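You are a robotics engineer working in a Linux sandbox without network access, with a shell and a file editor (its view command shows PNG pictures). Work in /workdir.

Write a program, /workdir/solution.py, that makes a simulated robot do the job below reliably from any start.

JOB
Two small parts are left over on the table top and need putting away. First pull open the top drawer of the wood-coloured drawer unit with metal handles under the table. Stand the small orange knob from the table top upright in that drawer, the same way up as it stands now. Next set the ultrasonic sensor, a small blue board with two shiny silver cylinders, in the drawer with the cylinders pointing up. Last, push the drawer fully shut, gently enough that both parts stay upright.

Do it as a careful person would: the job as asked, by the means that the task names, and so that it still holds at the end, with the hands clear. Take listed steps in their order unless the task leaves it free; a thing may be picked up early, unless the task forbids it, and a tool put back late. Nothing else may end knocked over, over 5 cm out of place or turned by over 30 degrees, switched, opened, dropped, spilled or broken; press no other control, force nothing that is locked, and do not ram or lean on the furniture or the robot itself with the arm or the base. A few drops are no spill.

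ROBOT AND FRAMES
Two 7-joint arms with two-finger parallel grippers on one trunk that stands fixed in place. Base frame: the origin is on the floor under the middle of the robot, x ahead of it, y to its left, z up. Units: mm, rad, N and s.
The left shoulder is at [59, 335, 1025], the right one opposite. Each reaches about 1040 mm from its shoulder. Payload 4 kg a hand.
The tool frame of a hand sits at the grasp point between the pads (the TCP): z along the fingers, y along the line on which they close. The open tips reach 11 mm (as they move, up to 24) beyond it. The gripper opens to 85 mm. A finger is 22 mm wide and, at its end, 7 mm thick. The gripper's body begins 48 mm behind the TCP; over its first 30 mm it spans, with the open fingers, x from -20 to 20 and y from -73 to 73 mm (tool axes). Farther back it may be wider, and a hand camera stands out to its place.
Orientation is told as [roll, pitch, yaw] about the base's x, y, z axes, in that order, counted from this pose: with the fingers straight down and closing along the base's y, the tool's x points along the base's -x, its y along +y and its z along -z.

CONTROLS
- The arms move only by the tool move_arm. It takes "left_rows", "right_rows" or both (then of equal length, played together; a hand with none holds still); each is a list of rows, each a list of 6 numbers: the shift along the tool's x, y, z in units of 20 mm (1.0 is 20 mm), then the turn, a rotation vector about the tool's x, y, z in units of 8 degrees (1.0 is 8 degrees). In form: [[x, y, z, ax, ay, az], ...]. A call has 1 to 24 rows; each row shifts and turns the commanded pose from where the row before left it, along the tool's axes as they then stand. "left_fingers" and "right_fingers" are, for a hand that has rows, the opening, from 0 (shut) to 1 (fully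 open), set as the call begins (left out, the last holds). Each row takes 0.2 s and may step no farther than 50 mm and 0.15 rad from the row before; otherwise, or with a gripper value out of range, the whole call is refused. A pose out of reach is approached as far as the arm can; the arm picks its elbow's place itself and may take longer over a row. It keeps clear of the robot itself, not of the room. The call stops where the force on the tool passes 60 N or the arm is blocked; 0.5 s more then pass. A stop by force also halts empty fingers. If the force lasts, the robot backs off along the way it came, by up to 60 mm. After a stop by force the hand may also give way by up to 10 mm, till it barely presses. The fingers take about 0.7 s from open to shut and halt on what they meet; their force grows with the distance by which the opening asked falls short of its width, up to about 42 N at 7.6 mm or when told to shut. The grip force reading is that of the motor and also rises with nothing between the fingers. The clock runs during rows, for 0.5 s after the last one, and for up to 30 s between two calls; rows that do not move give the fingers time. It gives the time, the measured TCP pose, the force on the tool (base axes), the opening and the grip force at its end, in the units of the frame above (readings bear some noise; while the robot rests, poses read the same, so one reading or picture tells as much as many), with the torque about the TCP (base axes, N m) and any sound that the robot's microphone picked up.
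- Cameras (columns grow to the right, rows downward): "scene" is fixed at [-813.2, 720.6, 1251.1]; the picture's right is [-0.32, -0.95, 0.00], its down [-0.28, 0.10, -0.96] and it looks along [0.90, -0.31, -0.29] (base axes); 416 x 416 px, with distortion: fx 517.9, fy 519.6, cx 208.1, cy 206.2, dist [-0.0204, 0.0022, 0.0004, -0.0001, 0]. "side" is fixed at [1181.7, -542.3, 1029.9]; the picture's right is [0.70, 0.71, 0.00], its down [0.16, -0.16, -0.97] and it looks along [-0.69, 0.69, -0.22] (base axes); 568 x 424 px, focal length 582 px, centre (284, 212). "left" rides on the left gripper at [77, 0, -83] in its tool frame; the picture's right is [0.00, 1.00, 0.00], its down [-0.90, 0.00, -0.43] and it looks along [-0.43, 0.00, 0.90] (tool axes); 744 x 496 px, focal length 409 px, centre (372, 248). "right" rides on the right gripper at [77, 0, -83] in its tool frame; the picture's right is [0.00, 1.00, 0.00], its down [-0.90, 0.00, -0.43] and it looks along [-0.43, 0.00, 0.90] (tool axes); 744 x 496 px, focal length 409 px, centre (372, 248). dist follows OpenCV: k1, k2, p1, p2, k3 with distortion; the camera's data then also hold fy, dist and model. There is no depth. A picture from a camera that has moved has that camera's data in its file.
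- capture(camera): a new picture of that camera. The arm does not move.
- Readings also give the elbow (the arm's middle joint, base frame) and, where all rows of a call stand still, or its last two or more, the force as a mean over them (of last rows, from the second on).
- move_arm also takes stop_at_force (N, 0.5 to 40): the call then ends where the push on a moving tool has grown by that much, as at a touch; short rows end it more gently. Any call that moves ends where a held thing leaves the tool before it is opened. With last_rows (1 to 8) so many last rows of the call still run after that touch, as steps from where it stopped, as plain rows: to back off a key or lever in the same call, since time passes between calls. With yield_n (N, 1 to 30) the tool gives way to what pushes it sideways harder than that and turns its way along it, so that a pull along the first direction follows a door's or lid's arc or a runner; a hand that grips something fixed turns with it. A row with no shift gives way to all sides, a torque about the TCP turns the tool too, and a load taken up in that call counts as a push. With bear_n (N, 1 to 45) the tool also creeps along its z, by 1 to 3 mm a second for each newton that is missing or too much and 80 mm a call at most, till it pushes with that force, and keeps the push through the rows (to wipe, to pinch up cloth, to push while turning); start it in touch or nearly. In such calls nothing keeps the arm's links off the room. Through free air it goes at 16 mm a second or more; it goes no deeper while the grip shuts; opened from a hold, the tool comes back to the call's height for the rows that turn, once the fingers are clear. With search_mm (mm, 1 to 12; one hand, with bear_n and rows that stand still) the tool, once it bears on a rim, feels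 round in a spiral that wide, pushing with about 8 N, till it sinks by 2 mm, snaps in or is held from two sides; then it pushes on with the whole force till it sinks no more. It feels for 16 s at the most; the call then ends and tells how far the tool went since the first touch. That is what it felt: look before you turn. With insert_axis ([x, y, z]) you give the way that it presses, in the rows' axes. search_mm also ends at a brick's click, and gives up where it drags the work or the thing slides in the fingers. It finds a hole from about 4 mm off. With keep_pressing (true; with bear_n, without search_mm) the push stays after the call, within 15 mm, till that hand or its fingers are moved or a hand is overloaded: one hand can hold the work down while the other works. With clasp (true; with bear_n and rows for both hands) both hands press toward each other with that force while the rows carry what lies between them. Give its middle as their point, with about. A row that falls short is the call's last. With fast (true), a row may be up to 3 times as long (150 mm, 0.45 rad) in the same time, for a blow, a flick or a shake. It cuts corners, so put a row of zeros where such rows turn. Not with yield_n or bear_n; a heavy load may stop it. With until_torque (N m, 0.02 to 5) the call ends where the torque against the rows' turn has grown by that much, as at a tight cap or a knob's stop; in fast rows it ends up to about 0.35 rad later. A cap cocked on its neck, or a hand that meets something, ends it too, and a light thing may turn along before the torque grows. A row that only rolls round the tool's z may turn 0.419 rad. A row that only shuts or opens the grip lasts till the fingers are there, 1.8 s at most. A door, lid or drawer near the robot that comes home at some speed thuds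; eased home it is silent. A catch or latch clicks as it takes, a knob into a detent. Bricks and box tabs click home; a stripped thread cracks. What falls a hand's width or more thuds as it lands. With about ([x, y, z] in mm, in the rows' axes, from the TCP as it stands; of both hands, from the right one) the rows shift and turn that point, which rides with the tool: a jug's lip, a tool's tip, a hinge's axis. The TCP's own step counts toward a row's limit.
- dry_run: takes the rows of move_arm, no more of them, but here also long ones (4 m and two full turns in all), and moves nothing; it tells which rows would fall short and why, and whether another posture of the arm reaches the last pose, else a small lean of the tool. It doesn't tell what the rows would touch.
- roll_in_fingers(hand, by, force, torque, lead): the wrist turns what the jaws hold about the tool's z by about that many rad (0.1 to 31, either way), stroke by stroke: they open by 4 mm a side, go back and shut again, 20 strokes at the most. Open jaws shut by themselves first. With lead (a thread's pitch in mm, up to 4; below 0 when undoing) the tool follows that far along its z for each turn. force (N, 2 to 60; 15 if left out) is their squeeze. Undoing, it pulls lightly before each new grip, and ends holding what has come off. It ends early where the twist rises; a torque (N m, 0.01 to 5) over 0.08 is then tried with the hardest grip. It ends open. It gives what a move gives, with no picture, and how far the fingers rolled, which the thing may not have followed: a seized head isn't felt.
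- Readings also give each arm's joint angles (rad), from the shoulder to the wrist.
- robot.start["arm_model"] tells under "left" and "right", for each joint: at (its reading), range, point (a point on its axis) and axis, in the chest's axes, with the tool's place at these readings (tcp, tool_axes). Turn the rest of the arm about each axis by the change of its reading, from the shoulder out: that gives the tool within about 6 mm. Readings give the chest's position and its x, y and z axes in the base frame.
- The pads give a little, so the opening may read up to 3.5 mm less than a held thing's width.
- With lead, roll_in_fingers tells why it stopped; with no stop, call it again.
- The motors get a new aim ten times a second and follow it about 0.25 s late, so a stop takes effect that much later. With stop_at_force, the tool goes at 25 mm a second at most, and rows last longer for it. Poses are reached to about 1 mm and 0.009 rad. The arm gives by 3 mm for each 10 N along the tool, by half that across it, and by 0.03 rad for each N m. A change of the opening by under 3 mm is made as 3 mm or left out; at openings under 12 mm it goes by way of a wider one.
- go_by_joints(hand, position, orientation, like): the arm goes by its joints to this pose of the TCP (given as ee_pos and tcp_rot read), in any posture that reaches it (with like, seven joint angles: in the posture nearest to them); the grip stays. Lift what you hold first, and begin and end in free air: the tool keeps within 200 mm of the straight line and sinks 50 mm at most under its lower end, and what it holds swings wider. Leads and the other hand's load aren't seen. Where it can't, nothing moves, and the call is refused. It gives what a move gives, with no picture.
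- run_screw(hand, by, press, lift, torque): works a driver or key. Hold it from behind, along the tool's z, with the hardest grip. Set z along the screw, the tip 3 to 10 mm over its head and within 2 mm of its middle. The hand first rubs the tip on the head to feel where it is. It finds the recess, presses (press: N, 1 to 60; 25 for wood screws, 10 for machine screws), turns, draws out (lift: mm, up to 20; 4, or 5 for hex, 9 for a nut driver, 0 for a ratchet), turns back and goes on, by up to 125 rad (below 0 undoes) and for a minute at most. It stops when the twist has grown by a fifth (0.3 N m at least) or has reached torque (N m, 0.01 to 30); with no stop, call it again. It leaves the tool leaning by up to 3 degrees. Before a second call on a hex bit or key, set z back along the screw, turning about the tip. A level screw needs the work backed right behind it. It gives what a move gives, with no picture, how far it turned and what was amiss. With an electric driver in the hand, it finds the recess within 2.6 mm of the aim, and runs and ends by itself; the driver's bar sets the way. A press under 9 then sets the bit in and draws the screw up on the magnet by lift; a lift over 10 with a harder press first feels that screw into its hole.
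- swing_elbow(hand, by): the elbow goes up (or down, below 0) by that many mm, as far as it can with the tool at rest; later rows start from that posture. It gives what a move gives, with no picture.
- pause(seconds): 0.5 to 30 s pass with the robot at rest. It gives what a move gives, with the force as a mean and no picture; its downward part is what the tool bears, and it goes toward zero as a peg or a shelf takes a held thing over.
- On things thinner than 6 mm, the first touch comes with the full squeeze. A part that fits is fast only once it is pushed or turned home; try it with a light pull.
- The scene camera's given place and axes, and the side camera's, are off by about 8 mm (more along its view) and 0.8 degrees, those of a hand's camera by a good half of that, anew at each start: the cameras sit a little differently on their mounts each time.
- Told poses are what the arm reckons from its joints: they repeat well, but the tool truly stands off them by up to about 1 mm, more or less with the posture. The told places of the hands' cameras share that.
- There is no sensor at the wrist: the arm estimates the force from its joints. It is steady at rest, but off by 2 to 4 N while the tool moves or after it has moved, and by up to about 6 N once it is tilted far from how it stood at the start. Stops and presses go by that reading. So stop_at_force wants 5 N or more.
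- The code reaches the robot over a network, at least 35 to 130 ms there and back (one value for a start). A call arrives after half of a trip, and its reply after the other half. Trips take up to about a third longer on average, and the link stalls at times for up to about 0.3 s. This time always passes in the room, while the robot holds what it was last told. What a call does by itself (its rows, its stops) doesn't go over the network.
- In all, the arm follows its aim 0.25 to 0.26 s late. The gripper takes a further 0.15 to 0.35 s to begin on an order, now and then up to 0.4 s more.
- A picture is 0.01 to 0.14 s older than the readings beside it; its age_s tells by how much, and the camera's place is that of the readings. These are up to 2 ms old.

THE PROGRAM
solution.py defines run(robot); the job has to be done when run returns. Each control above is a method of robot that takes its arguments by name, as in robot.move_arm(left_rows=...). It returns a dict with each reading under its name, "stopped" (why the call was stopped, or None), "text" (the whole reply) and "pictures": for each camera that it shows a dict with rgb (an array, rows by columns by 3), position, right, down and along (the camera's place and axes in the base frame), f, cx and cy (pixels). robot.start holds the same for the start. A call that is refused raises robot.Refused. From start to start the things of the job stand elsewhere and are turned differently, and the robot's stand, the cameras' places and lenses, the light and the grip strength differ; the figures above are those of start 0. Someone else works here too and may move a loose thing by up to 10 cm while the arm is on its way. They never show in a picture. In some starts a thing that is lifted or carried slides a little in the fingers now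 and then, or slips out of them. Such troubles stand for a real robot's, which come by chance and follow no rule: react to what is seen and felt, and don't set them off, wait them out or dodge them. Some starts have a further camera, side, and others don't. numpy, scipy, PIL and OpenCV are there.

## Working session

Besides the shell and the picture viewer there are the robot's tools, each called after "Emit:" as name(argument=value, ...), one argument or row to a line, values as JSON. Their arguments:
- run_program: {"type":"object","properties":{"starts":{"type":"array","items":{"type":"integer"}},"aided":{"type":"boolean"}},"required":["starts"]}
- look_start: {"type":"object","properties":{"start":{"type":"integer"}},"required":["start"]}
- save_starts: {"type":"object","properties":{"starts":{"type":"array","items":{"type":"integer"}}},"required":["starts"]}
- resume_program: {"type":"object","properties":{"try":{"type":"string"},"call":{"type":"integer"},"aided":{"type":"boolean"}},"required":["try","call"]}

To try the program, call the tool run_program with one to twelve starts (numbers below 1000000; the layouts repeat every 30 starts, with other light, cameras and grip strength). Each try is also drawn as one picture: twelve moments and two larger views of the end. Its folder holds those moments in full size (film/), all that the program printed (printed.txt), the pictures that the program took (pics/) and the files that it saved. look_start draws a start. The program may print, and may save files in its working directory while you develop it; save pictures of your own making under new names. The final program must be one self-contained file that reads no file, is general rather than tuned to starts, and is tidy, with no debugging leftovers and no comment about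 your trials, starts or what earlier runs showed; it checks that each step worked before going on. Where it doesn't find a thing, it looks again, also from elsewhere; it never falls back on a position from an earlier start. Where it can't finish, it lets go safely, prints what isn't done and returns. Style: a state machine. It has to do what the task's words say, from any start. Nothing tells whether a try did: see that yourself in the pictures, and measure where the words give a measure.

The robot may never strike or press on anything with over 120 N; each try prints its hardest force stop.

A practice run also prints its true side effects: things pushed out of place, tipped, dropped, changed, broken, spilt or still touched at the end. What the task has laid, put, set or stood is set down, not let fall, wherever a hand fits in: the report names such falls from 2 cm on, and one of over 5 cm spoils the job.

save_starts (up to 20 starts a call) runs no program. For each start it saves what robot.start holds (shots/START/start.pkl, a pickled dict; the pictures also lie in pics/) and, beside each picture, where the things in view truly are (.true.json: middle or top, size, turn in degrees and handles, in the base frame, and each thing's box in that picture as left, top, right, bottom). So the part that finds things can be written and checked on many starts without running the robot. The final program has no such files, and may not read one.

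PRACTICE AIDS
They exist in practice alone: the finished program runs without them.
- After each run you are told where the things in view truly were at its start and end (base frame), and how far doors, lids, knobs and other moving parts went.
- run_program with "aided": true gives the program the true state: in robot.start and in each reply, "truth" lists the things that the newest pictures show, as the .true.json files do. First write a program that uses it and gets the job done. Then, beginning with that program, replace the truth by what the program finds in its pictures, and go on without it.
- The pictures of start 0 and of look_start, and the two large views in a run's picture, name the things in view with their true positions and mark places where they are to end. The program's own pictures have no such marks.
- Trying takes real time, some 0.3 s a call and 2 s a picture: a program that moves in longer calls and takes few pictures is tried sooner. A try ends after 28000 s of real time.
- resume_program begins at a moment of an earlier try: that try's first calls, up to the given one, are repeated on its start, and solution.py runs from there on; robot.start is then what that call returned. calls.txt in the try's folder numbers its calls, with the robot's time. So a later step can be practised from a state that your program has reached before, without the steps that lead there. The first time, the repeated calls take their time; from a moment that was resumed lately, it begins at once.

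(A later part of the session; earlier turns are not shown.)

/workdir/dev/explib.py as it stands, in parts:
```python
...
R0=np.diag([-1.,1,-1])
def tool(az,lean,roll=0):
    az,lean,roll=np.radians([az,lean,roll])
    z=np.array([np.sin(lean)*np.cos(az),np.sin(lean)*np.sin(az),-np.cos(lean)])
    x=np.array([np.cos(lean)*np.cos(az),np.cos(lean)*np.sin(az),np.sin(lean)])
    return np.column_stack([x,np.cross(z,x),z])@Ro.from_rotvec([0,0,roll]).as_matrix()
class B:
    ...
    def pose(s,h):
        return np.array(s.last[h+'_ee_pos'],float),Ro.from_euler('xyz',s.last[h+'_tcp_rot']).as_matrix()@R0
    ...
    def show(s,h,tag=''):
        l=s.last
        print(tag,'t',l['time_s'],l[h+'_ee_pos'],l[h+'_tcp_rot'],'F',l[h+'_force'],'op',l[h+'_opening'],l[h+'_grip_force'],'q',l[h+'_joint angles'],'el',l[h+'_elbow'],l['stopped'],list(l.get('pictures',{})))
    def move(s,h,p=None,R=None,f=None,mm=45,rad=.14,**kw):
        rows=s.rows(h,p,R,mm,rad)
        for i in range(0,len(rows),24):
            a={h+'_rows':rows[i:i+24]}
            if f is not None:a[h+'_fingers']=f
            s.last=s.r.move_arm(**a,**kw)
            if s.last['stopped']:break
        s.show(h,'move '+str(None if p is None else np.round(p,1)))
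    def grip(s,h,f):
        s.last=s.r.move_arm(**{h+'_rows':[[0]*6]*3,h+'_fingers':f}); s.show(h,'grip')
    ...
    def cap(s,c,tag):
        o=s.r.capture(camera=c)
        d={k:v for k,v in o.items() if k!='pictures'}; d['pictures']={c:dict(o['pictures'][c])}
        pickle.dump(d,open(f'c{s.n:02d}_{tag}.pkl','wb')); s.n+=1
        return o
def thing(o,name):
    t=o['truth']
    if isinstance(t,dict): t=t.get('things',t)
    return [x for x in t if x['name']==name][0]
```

View /workdir/runs/004_start2/film.png

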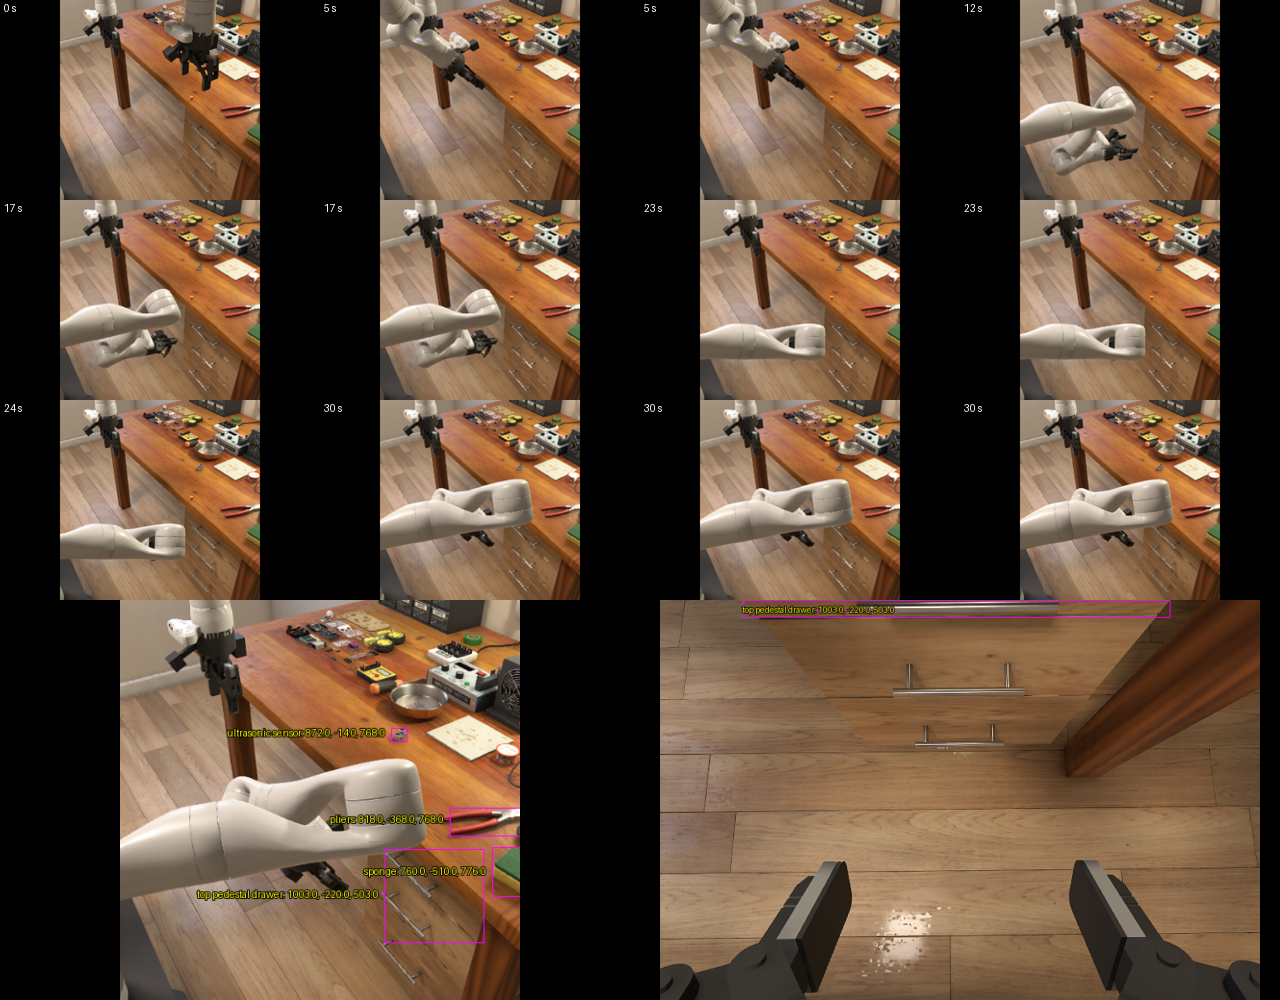

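```bash
cd /workdir && cat > dev/mo.py <<'E'
import sys,cv2,numpy as np
# usage: mo.py out cols scale files...
out,cols,sc=sys.argv[1],int(sys.argv[2]),float(sys.argv[3])
ims=[]
for f in sys.argv[4:]:
    im=cv2.imread(f); k=sc*min(744/im.shape[1],496/im.shape[0])
    im=cv2.resize(im,None,fx=k,fy=k,interpolation=cv2.INTER_AREA if k<1 else cv2.INTER_CUBIC)
    c=np.zeros((int(496*sc)+1,int(744*sc)+1,3),np.uint8); c[:im.shape[0],:im.shape[1]]=im
    p=f.split('/'); cv2.putText(c,(p[-3].split('_')[-1]+' ' if len(p)>2 else '')+p[-1][:-4],(5,18),0,0.55,(0,255,255),1); ims.append(c)
while len(ims)%cols: ims.append(np.zeros_like(ims[0]))
cv2.imwrite(out,np.vstack([np.hstack(ims[r:r+cols]) for r in range(0,len(ims),cols)]))
E
cd runs/004_start2/pics; python3 /workdir/dev/mo.py /workdir/view/a.jpg 2 1 004_right.png 006_right.png 009_right.png 034_right.png
```

```text
(no output)
```

View /workdir/view/a.jpg

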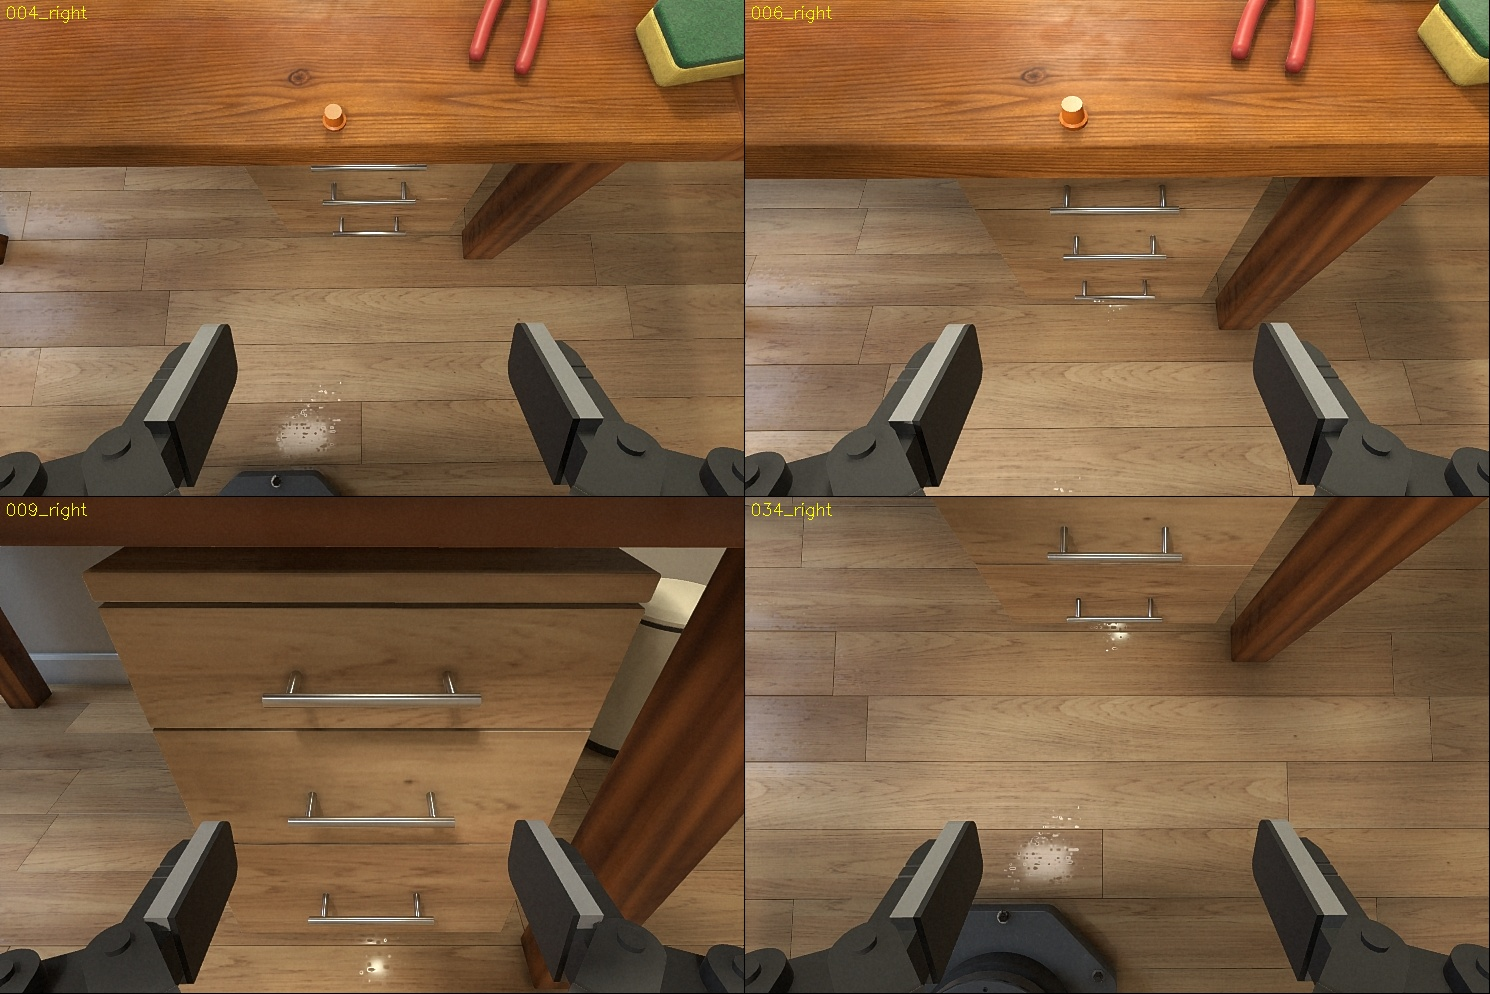

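```bash
cd /workdir && cat > dev/meas.py <<'E'
import json,numpy as np
def cam(n,d='runs/004_start2/pics/'):
    c=json.load(open(d+n+'.json')); return c
def ray(c,u,v):
    return np.array(c['position']),np.array(c['along'])+np.array(c['right'])*(u-c['cx'])/c['f']+np.array(c['down'])*(v-c['cy'])/c['f']
def tri(*obs):
    A=np.zeros((3,3));b=np.zeros(3)
    for n,u,v in obs:
        o,d=ray(cam(n),u,v); d/=np.linalg.norm(d); M=np.eye(3)-np.outer(d,d);A+=M;b+=M@o
    return np.round(np.linalg.solve(A,b),1)
def atx(n,u,v,x,k=0):
    o,d=ray(cam(n),u,v); return np.round(o+d*(x-o[k])/d[k],1)
if __name__=='__main__':
    print('h1 L',tri(('004_right',311,167),('006_right',1050-745,210),('009_right',262,701-497)))
    print('h1 R',tri(('004_right',426,167),('006_right',1179-745,210),('009_right',481,701-497)))
    print('h2 L',tri(('004_right',323,202),('006_right',1063-745,257),('009_right',288,822-497)))
    print('h3 L',tri(('004_right',333,233),('006_right',1075-745,297),('009_right',309,919-497)))
    print('post base',tri(('006_right',1067-745,187),('009_right',297,675-497)),tri(('006_right',1163-745,187),('009_right',447,675-497)))
    for u,v in((99,608),(644,608),(153,729),(592,729),(83,573),(660,574),(99,602)): print((u,v),atx('009_right',u,v-497,795))
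    print('table edge',atx('004_right',372,146,760,2),atx('006_right',372,146,760,2))
    x=atx('006_right',372,146,760,2)[0]
    print('under',atx('006_right',372,178,x))
    for xx in (700,720,740):print('apron',atx('009_right',372,547-497,xx))
    print('leg',atx('004_right',463,259,0,2),atx('004_right',481,259,0,2))
E
python3 dev/meas.py
cat > dev/kin.py <<'E'
import numpy as np,pickle
from scipy.spatial.transform import Rotation as Ro
from explib import tool
def rot(ax,a):
    K=np.array([[0,-ax[2],ax[1]],[ax[2],0,-ax[0]],[-ax[1],ax[0],0]])
    return np.eye(3)+np.sin(a)*K+(1-np.cos(a))*K@K
class Kin:
    def __init__(s,start,h):
        m=start['arm_model'][h]; C=np.array(start['chest axes']).T; c=np.array(start['chest position'])
        s.at=np.array(m['at']); s.lo,s.hi=np.array(m['range']).T
        s.pt=np.array(m['point'])@C.T+c; s.ax=np.array(m['axis'])@C.T; s.ax/=np.linalg.norm(s.ax,axis=1)[:,None]
        s.tcp=C@m['tcp']+c; s.R=C@np.array(m['tool_axes']).T
    def fk(s,q):
        R=np.eye(3);t=np.zeros(3);P=[];A=[]
        for i in range(7):
            P.append(R@s.pt[i]+t);A.append(R@s.ax[i])
            r=rot(s.ax[i],q[i]-s.at[i]); t=t+R@(s.pt[i]-r@s.pt[i]);R=R@r
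        return R@s.tcp+t,R@s.R,np.array(P),np.array(A)
if __name__=='__main__':
    st=pickle.load(open('shots/2/start.pkl','rb'))
    np.set_printoptions(precision=3,suppress=True)
    for h in('left','right'):
        k=Kin(st,h); print(k.fk(np.zeros(7)))
    print(k.fk([0.096, 1.864, -0.309, 1.948, 3.058, 2.007, -2.889]))
E
PYTHONPATH=dev python3 dev/kin.py
```

```text
h1 L [ 765.  -134.3  511.3]
h1 R [ 762.5 -302.5  514.4]
h2 L [ 764.5 -135.2  365.1]
h3 L [ 763.6 -136.7  166.3]
post base [ 800.5 -155.8  513.3] [ 799.2 -282.7  514.9]
(99, 608) [795.  -18.6 572.2]
(644, 608) [ 795.  -418.2  574.5]
(153, 729) [795.  -19.6 459.3]
(592, 729) [ 795.  -419.8  462.1]
(83, 573) [795.  -18.1 597.1]
(660, 574) [ 795.  -418.9  598.6]
(99, 602) [795.  -20.5 576.7]
table edge [ 665.9 -222.   760. ] [ 665.3 -220.5  760. ]
under [ 665.3 -220.6  724.4]
apron [ 700.  -219.3  639.5]
apron [ 720.  -219.3  634.3]
apron [ 740.  -219.2  629.1]
leg [ 736.3 -466.9    0. ] [ 735.9 -514.8    0. ]
(array([  60.307,  328.701, 2069.473]), array([[-1., -0.,  0.],
       [ 0., -1.,  0.],
       [ 0.,  0.,  1.]]), array([[  60.266,  330.088,  896.5  ],
       [  60.271,  335.511, 1024.9  ],
       [  60.271,  341.875, 1235.335],
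       [  60.3  ,  335.434, 1445.651],
       [  60.29 ,  329.081, 1654.115],
       [  60.303,  328.888, 1759.972],
       [  60.274,  328.739, 1927.373]]), array([[ 0.,  0., -1.],
       [ 0.,  1.,  0.],
       [ 0.,  0.,  1.],
       [ 0.,  1., -0.],
       [-0.,  0.,  1.],
       [ 0.,  1.,  0.],
       [ 0.,  0.,  1.]]))
(array([  59.986, -328.552, 2069.432]), array([[-1., -0., -0.],
       [ 0., -1., -0.],
       [-0., -0.,  1.]]), array([[  60.134, -329.912,  896.5  ],
       [  60.17 , -335.324, 1024.9  ],
       [  60.135, -341.645, 1235.3  ],
       [  60.184, -335.237, 1445.667],
       [  60.162, -328.868, 1654.077],
       [  60.178, -328.72 , 1759.931],
       [  60.082, -328.517, 1927.432]]), array([[ 0.,  0.,  1.],
       [ 0.,  1.,  0.],
       [-0.,  0., -1.],
       [ 0.,  1., -0.],
       [-0., -0., -1.],
       [ 0.,  1., -0.],
       [ 0.,  0., -1.]]))
(array([ 562.591, -220.36 ,  594.96 ]), array([[ 0.255,  0.003,  0.967],
       [ 0.003, -1.   ,  0.002],
       [ 0.967,  0.002, -0.255]]), array([[  60.134, -329.912,  896.5  ],
       [  60.689, -335.296, 1024.9  ],
       [ 261.8  , -322.316,  964.122],
       [ 462.227, -296.905,  905.144],
       [ 330.332, -244.306,  752.461],
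       [ 263.338, -220.818,  673.942],
       [ 425.265, -220.639,  631.095]]), array([[ 0.   ,  0.   ,  1.   ],
       [-0.096,  0.995,  0.   ],
       [-0.953, -0.092,  0.289],
       [-0.004,  0.957,  0.291],
       [ 0.633, -0.223,  0.741],
       [-0.061, -0.969, -0.24 ],
       [-0.967, -0.002,  0.255]]))
```

```bash
cd /workdir && cat > dev/srs.py <<'E'
def rz(a):
    c,s,o=np.cos(a),np.sin(a),np.zeros_like(a)
    return np.stack([c,-s,o,s,c,o,o,o,o+1],-1).reshape(np.shape(a)+(3,3))
def ry(a):
    c,s,o=np.cos(a),np.sin(a),np.zeros_like(a)
    return np.stack([c,o,s,o,o+1,o,-s,o,c],-1).reshape(np.shape(a)+(3,3))
def wrap(a): return (a+np.pi)%(2*np.pi)-np.pi
class SRS:
    def __init__(s,start,h):
        m=start['arm_model'][h]; C=np.array(start['chest axes']).T; c=np.array(start['chest position'])
        s.lo,s.hi=np.array(m['range']).T
        pt=np.array(m['point'])@C.T+c; ax=np.array(m['axis'])@C.T; tcp=C@m['tcp']+c
        s.S=np.array([pt[0,0],pt[0,1],pt[1,2]])
        s.l=[np.linalg.norm(pt[3]-pt[1]),np.linalg.norm(pt[5]-pt[3]),np.linalg.norm(tcp-pt[5])]
        s.sg=np.sign([ax[0,2],1,ax[2]@(pt[3]-pt[1]),1,ax[4]@(pt[5]-pt[3]),1,ax[6]@(tcp-pt[5])])
    def fk(s,q):
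        a=np.asarray(q)*s.sg
        A=rz(a[...,0])@ry(a[...,1]); E=s.S+A[...,2]*s.l[0]
        A=A@rz(a[...,2])@ry(a[...,3]); W=E+A[...,2]*s.l[1]
        A=A@rz(a[...,4])@ry(a[...,5])@rz(a[...,6]+np.pi)
        return E,W,W+A[...,2]*s.l[2],A
    def ik(s,p,R,sw=np.radians(np.arange(-110,111,5))):
        l1,l2,l3=s.l; v=p-R[:,2]*l3-s.S; d=np.linalg.norm(v); v=v/d
        if d>l1+l2-1: return None
        up=np.array([0,0,1.])-v*v[2]; up/=np.linalg.norm(up); sd=np.cross(up,v)
        al=np.arccos((l1*l1+d*d-l2*l2)/(2*l1*d))
        e=v*np.cos(al)+np.sin(al)*(np.outer(np.cos(sw),up)+np.outer(np.sin(sw),sd))
        a1=np.arctan2(e[:,1],e[:,0]);a2=np.arccos(e[:,2]); A=rz(a1)@ry(a2)
        f=np.einsum('nji,nj->ni',A,(v*d-e*l1)/l2)
        a3=np.arctan2(f[:,1],f[:,0]);a4=np.arccos(f[:,2]); A=A@rz(a3)@ry(a4)
        M=A.transpose(0,2,1)@R@rz(np.pi)
        a5=np.arctan2(M[:,1,2],M[:,0,2]);a6=np.arccos(np.clip(M[:,2,2],-1,1));a7=np.arctan2(M[:,2,1],-M[:,2,0])
        return np.stack([np.stack([a1,a2,a3,a4,a5,a6,a7],1),np.stack([a1,a2,a3,a4,wrap(a5+np.pi),-a6,wrap(a7+np.pi)],1)])*s.sg
    def best(s,p,R,br=None):
        Q=s.ik(np.array(p,float),R)
        m=np.minimum(Q-s.lo,s.hi-Q); sw=np.radians(np.arange(-110,111,5))
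        c=(np.maximum(0,np.array([.5,.5,.5,.0,1.2,.6,1.0])-m)**2).sum(-1)*4+100*(m.min(-1)<.03)+.3*sw**2
        if br is not None: c[1-br]+=1e3
        return Q[np.unravel_index(c.argmin(),c.shape)]
E
cat dev/explib.py dev/srs.py > solution.py; cat >> solution.py <<'E'
def run(robot):
    b=B(robot); h='right'; k=SRS(robot.start,h)
    def go(p,R,br=None,h=h):
        k=SRS(robot.start,h)
        q=k.best(p,R,br); print('like',np.round(q,2))
        b.last=robot.go_by_joints(hand=h,position=[float(v) for v in p],orientation=[float(v) for v in Ro.from_matrix(R@R0.T).as_euler('xyz')],like=[float(v) for v in q]); b.show(h,'go')
    H=np.array(thing(robot.start,'top pedestal drawer')['handles'][0])
    go([500,-220,950],tool(0,20),0); b.cap(h,'a')
    go(H+[-230,0,250],tool(0,45),1); b.cap(h,'b')
    go(H+[-170,0,70],tool(0,60),1); b.cap(h,'c')
    go(H+[-98,0,69],tool(0,55,90),1); b.cap(h,'d')
    b.move(h,H+[-41,0,29],tool(0,55,90),f=.45); b.cap(h,'e')
    b.move(h,H,tool(0,55,90),stop_at_force=10); b.cap(h,'f')
    b.grip(h,0); b.cap(h,'g'); b.cap('side','s')
    for d in (5,10,30,60,100):
        b.move(h,H+[-d,0,0],tool(0,55,90),mm=10)
    for d,l in ((200,40),(300,30)):
        b.move(h,H+[-d,0,0],tool(0,l,90),mm=10)
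    b.cap(h,'h');b.cap('side','s');b.cap('scene','s')
    b.grip(h,.3)
    p,R=b.pose(h)
    b.move(h,p-R[:,2]*60); b.cap(h,'i')
    b.move(h,H+[-300,0,200],tool(0,30,0),f=1); b.cap(h,'j')
    b.move(h,H+[-220,0,130],tool(0,35,0),f=1); b.cap(h,'k')
    b.move(h,H+[-140,0,10],tool(0,35,0),f=.3); b.cap(h,'l')
    b.move(h,H+[-110,0,-80],tool(0,35,0),stop_at_force=6,mm=3); b.cap(h,'m');b.cap('side','s');b.cap('scene','s')
    b.move(h,H+[-220,0,130],tool(0,35,0))
E
```

```text
(no output)
```

Emit:
run_program(
  starts=[2],
  aided=true,
)

```text
start 2: the program ran to its end; ended at 50 s after 39 calls; force stops 0; side effects: none; picture: runs/005_start2/film.png
truly, at the start (base frame, mm): top pedestal drawer middle [1003.0, -220.0, 503.0], slid to 0.0 (shut 0.0, open 455.0); spare knob middle [692.0, -191.0, 767.0], turned -56.0 degrees; ultrasonic sensor middle [872.0, -14.0, 768.0], turned 118.0 degrees; sponge middle [760.0, -510.0, 776.0]; pliers middle [818.0, -368.0, 768.0], turned -20.0 degrees
truly, at the end (base frame, mm): top pedestal drawer middle [705.0, -220.0, 503.0], slid to 298.1 (shut 0.0, open 455.0); spare knob middle [692.0, -191.0, 767.0], turned -56.0 degrees; top pedestal drawer inside top [765.0, -220.0, 490.0], turned -90.0 degrees; ultrasonic sensor middle [872.0, -14.0, 768.0], turned 118.0 degrees; pliers middle [818.0, -368.0, 768.0], turned -20.0 degrees; sponge middle [760.0, -510.0, 776.0]
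truly, parts that move: top pedestal drawer slides from 0 (shut) to 455 (open) mm: 0 at the start, 0 to 298.3 on the way, 298.1 at the end; middle pedestal drawer slides from 0 (shut) to 455 (open) mm: 0 at the start, 0 to 0 on the way, 0 at the end
2. -220.  516.] t 28.7 [730.9, -219.6, 516.6] [-0.962, 0.0, 1.572] F [1.8, 2.0, 3.5] op 11.2 26.8 q [0.248, 1.613, -0.01, 1.496, -0.258, -0.932, -1.548] el [469.0, -231.9, 1008.0] None []
move [ 702. -220.  516.] t 29.9 [702.3, -219.5, 516.4] [-0.96, -0.002, 1.573] F [3.3, 4.3, 2.3] op 11.2 27.2 q [0.264, 1.611, -0.012, 1.583, -0.26, -1.016, -1.574] el [466.9, -226.0, 1008.1] None []
move [ 662. -220.  516.] t 31.5 [661.7, -219.4, 516.5] [-0.96, -0.002, 1.573] F [0.6, 3.6, 2.4] op 11.2 26.4 q [0.276, 1.623, -0.03, 1.696, -0.264, -1.14, -1.592] el [465.9, -221.1, 1002.9] None []
move [ 562. -220.  516.] t 34.0 [562.0, -219.6, 517.5] [-0.702, 0.003, 1.567] F [0.2, 3.9, 5.2] op 11.6 26.4 q [0.279, 1.51, -0.077, 1.95, -0.288, -1.03, -1.59] el [465.1, -219.3, 1050.9] None []
move [ 462. -220.  516.] t 36.8 [462.8, -219.7, 517.5] [-0.527, -0.002, 1.572] F [3.4, 3.7, 6.7] op 11.2 26.9 q [0.291, 1.494, -0.126, 2.149, -0.298, -1.042, -1.616] el [463.0, -214.9, 1058.0] None []
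grip t 39.1 [462.8, -219.7, 517.5] [-0.527, -0.002, 1.572] F [-0.6, 1.4, 0.6] op 25.2 0.0 q [0.291, 1.494, -0.126, 2.149, -0.298, -1.042, -1.616] el [463.0, -214.9, 1058.0] None []
move [ 432.6 -219.8  569.4] t 40.0 [430.3, -222.1, 567.0] [-0.515, 0.0, 1.572] F [-0.9, 2.0, 0.0] op 25.2 0.1 q [0.305, 1.408, -0.159, 2.321, -0.333, -1.117, -1.634] el [457.0, -210.0, 1094.0] None []
move [ 462. -220.  716.] t 43.1 [462.2, -219.2, 715.6] [0.003, 0.518, 3.141] F [-0.6, 0.6, 0.3] op 84.8 0.1 q [0.703, 0.904, 0.384, 2.436, 0.075, -0.623, -0.6] el [317.1, -119.0, 1283.0] None []
move [ 542. -220.  646.] t 44.4 [542.9, -220.7, 645.1] [-0.005, 0.609, 3.133] F [0.3, 3.5, 2.6] op 84.8 0.1 q [0.641, 1.161, 0.386, 2.206, 0.052, -0.73, -0.632] el [373.9, -104.1, 1190.8] None []
move [ 622. -220.  526.] t 46.4 [621.9, -219.4, 527.7] [0.002, 0.616, -3.14] F [0.0, 1.8, 1.5] op 25.6 0.0 q [0.562, 1.445, 0.37, 1.798, 0.049, -0.621, -0.658] el [416.9, -112.9, 1075.2] None []
move [ 652. -220.  436.] t 48.4 [626.3, -219.0, 516.2] [0.002, 0.615, -3.14] F [0.2, 1.5, 1.2] op 25.6 0.0 q [0.555, 1.471, 0.365, 1.763, 0.042, -0.611, -0.654] el [419.0, -114.2, 1064.1] stopped in row 7 (right hand): the force on the tool changed by as much as was asked; the commanded pose now lies on the row's line, as far along as the tool got []
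move [ 542. -220.  646.] t 50.2 [540.7, -220.8, 645.8] [0.002, 0.615, -3.14] F [-2.0, 1.1, -0.7] op 25.6 0.1 q [0.642, 1.161, 0.382, 2.215, 0.04, -0.744, -0.616] el [372.9, -103.1, 1190.0] None []
```

```bash
cd /workdir/runs/005_start2; head -17 printed.txt | cut -c1-260; ls pics/*.png | tr '\n' ' '; cd pics;  python3 /workdir/dev/mo.py /workdir/view/a.jpg 3 0.85 $(ls *.png | grep -v ^000 | tail -n +2)
```

```text
like [ 0.32  0.25  0.    1.98  0.19  0.59 -0.46]
go t 6.9 [500.2, -219.6, 950.2] [0.0, 0.346, 3.142] F [-0.3, 0.8, 0.9] op 85.2 0.1 q [0.319, 0.25, 0.007, 1.976, 0.187, 0.595, -0.452] el [160.0, -302.9, 1432.9] None []
like [ 0.41  0.87 -0.    2.42 -0.36 -0.92 -0.07]
go t 12.1 [532.1, -219.8, 766.4] [-0.005, 0.785, 3.138] F [-1.0, 3.0, -0.4] op 85.2 0.1 q [0.408, 0.869, 0.009, 2.419, -0.346, -0.92, -0.086] el [357.1, -206.8, 1295.9] None []
like [ 0.39  1.57 -0.    2.01 -0.34 -1.46 -0.17]
go t 14.8 [591.5, -220.0, 585.5] [0.005, 1.047, -3.14] F [-1.3, 1.0, 2.1] op 85.2 0.1 q [0.403, 1.571, 0.009, 2.014, -0.347, -1.457, -0.176] el [449.0, -170.0, 1025.0] None []
like [ 0.3   1.46  0.    1.85 -0.28 -1.12 -1.62]
go t 19.7 [663.9, -220.0, 584.9] [-0.96, 0.003, 1.572] F [-2.3, 1.4, 0.9] op 85.2 0.0 q [0.274, 1.459, -0.033, 1.845, -0.272, -1.126, -1.581] el [463.9, -222.1, 1072.0] None []
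move [ 721. -220.  545.] t 21.3 [721.4, -220.0, 544.8] [-0.957, 0.0, 1.572] F [0.3, 1.7, 1.0] op 38.8 0.1 q [0.255, 1.541, -0.003, 1.595, -0.257, -0.951, -1.564] el [468.1, -229.1, 1037.9] None []
move [ 762. -220.  516.] t 23.9 [761.1, -220.4, 516.0] [-0.96, -0.003, 1.567] F [-1.1, 2.8, 1.6] op 38.8 0.0 q [0.237, 1.618, 0.002, 1.396, -0.264, -0.836, -1.536] el [469.9, -236.0, 1005.0] None []
grip t 25.8 [761.4, -219.4, 516.4] [-0.96, -0.002, 1.569] F [0.2, 1.5, 2.0] op 11.2 26.5 q [0.241, 1.616, 0.002, 1.393, -0.267, -0.833, -1.532] el [469.0, -234.8, 1005.1] None []
move [ 757. -220.  516.] t 26.8 [759.6, -219.6, 516.6] [-0.962, 0.0, 1.571] F [2.9, 2.7, 0.4] op 11.2 27.0 q [0.241, 1.616, 0.002, 1.401, -0.265, -0.843, -1.534] el [469.0, -234.8, 1005.1] None []
move [ 752. -220.  516.] t 27.5 [752.6, -219.7, 516.6] [-0.965, 0.0, 1.571] F [6.0, 2.2, 0.6] op 11.2 26.5 q [0.243, 1.616, -0.002, 1.424, -0.262, -0.867, -1.538] el [469.0, -234.0, 1006.0] None []
move [ 732. -220.  516.] t 28.7 [730.9, -219.6, 516.6] [-0.962, 0.0, 1.572] F [1.8, 2.0, 3.5] op 11.2 26.8 q [0.248, 1.613, -0.01, 1.496, -0.258, -0.932, -1.548] el [469.0, -231.9, 1008.0] None []
move [ 702. -220.  516.] t 29.9 [702.3, -219.5, 516.4] [-0.96, -0.002, 1.573] F [3.3, 4.3, 2.3] op 11.2 27.2 q [0.264, 1.611, -0.012, 1.583, -0.26, -1.016, -1.574] el [466.9, -226.0, 1008.1] None []
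move [ 662. -220.  516.] t 31.5 [661.7, -219.4, 516.5] [-0.96, -0.002, 1.573] F [0.6, 3.6, 2.4] op 11.2 26.4 q [0.276, 1.623, -0.03, 1.696, -0.264, -1.14, -1.592] el [465.9, -221.1, 1002.9] None []
move [ 562. -220.  516.] t 34.0 [562.0, -219.6, 517.5] [-0.702, 0.003, 1.567] F [0.2, 3.9, 5.2] op 11.6 26.4 q [0.279, 1.51, -0.077, 1.95, -0.288, -1.03, -1.59] el [465.1, -219.3, 1050.9] None []
pics/000_left.png pics/000_right.png pics/000_scene.png pics/000_side.png pics/003_right.png pics/006_right.png pics/008_right.png pics/011_right.png pics/013_right.png pics/015_right.png pics/018_right.png pics/019_side.png pics/029_right.png pics/030_side.png pics/031_scene.png pics/034_right.png pics/037_right.png pics/039_right.png pics/041_right.png pics/044_right.png pics/045_side.png pics/046_scene.png 
```

View /workdir/view/a.jpg

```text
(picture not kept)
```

```bash
cd /workdir && cat > dev/m2.py <<'E'
import pickle,glob,numpy as np,cv2
from explib import *
np.set_printoptions(precision=2,suppress=True)
for f in sorted(glob.glob('runs/005_start2/c*.pkl')):
    d=pickle.load(open(f,'rb'))
    if 'right' in d['pictures']:
        p=d['pictures']['right'];R=Ro.from_euler('xyz',d['right_tcp_rot']).as_matrix()@R0
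        print(f[-9:],R.T@(p['position']-d['right_ee_pos']),np.round(R.T@p['along']*1000),np.round(R.T@p['right']*1000),d['right_torque'])
print([t for t in d['truth'] if 'inside' in t['name']])
S=[(0,47,12,11),(0,-47,12,11),(0,0,-90,45),(0,0,-130,45),(77,0,-90,28),(-48,0,-90,25),(55,22,-150,28),(55,-22,-150,28),(0,0,-190,48),(0,0,-250,50),(0,0,-309,60)]
d=pickle.load(open(sorted(glob.glob('runs/005_start2/c*_s.pkl'))[0],'rb'));p=d['pictures']['side']
im=cv2.resize(p['rgb'][:,:,::-1],None,fx=3,fy=3,interpolation=cv2.INTER_CUBIC)
for h in('left','right'):
    R=Ro.from_euler('xyz',d[h+'_tcp_rot']).as_matrix()@R0
    for s in S:
        v=R@s[:3]+d[h+'_ee_pos']-p['position'];z=v@p['along']
        cv2.circle(im,(int(3*(p['cx']+p['f']*(v@p['right'])/z)),int(3*(p['cy']+p['f']*(v@p['down'])/z))),int(3*p['f']*s[3]/z),(0,255,0),1)
cv2.imwrite('view/a.jpg',im[:1150,600:1500])
import meas
meas.cam.__defaults__=('runs/005_start2/pics/',)
k=744/553
a=lambda x,y,x0,y0:((x-x0)*k,(y-y0)*k)
print('floor corner',meas.atx('037_right',*a(1237,1263,1106,1106),490,2),meas.atx('037_right',*a(1527,1261,1106,1106),490,2),meas.atx('039_right',*a(90,1738,0,1474),490,2),meas.atx('039_right',*a(462,1736,0,1474),490,2))
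print('rim',meas.tri(('037_right',*a(1194,1275,1106,1106)),('039_right',*a(19,1765,0,1474))),meas.tri(('037_right',*a(1568,1274,1106,1106)),('039_right',*a(533,1762,0,1474))))
print('panel',meas.atx('037_right',*a(1139,1277,1106,1106),573,2),meas.atx('037_right',*a(1138,1299,1106,1106),573,2))
E
PYTHONPATH=dev python3 dev/m2.py
```

```text
Traceback (most recent call last):
  File "/workdir/dev/m2.py", line 1, in <module>
    import pickle,glob,numpy as np,cv2
ModuleNotFoundError: No module named 'cv2'
```

View /workdir/view/a.jpg

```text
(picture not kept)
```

```bash
cd /workdir && echo $PYTHONPATH; python3 dev/m2.py
```

```text
  File "/workdir/dev/m2.py", line 7, in <module>
    p=d['pictures']['right'];R=Ro.from_euler('xyz',d['right_tcp_rot']).as_matrix()@R0
                                                   ~^^^^^^^^^^^^^^^^^
KeyError: 'right_tcp_rot'
```

```bash
cd /workdir && python3 - <<'E'
import pickle
d=pickle.load(open('runs/005_start2/c10_s.pkl','rb')) if 0 else None
import glob
f=sorted(glob.glob('runs/005_start2/c*.pkl'))[-3]
d=pickle.load(open(f,'rb')); print(f,d.keys(),d['text'],[t for t in d['truth'] if 'inside' in t['name']])
E
python3 - <<'E'
import re
s=open('/workdir/dev/m2.py').read()
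a=s.index('for f in sorted'); b=s.index('S=[')
s=s[:a]+s[b:]
s=s.replace("im=cv2.resize","d.update(left_tcp_rot=[-.002,0,0],left_ee_pos=[457.7,45.3,959.],right_ee_pos=[761.4,-219.4,516.4],right_tcp_rot=[-0.96,-0.002,1.569])\nim=cv2.resize")
open('/workdir/dev/m2.py','w').write(s)
E
python3 dev/m2.py
```

```text
runs/005_start2/c15_m.pkl dict_keys(['stopped', 'text', 'taken', 'truth', 'pictures']) taken [{'name': 'top pedestal drawer inside', 'top': [765.0, -220.0, 490.0], 'size': [331.0, 466.0], 'yaw': -90.0}]
floor corner [543.2 -58.6 490. ] [ 544.7 -382.3  490. ] [533.8 -60.7 490. ] [ 533.6 -379.   490. ]
rim [522.1 -47.7 546.7] [ 522.1 -390.6  548.2]
panel [517.9 -16.9 573. ] [499.5 -17.1 573. ]
```

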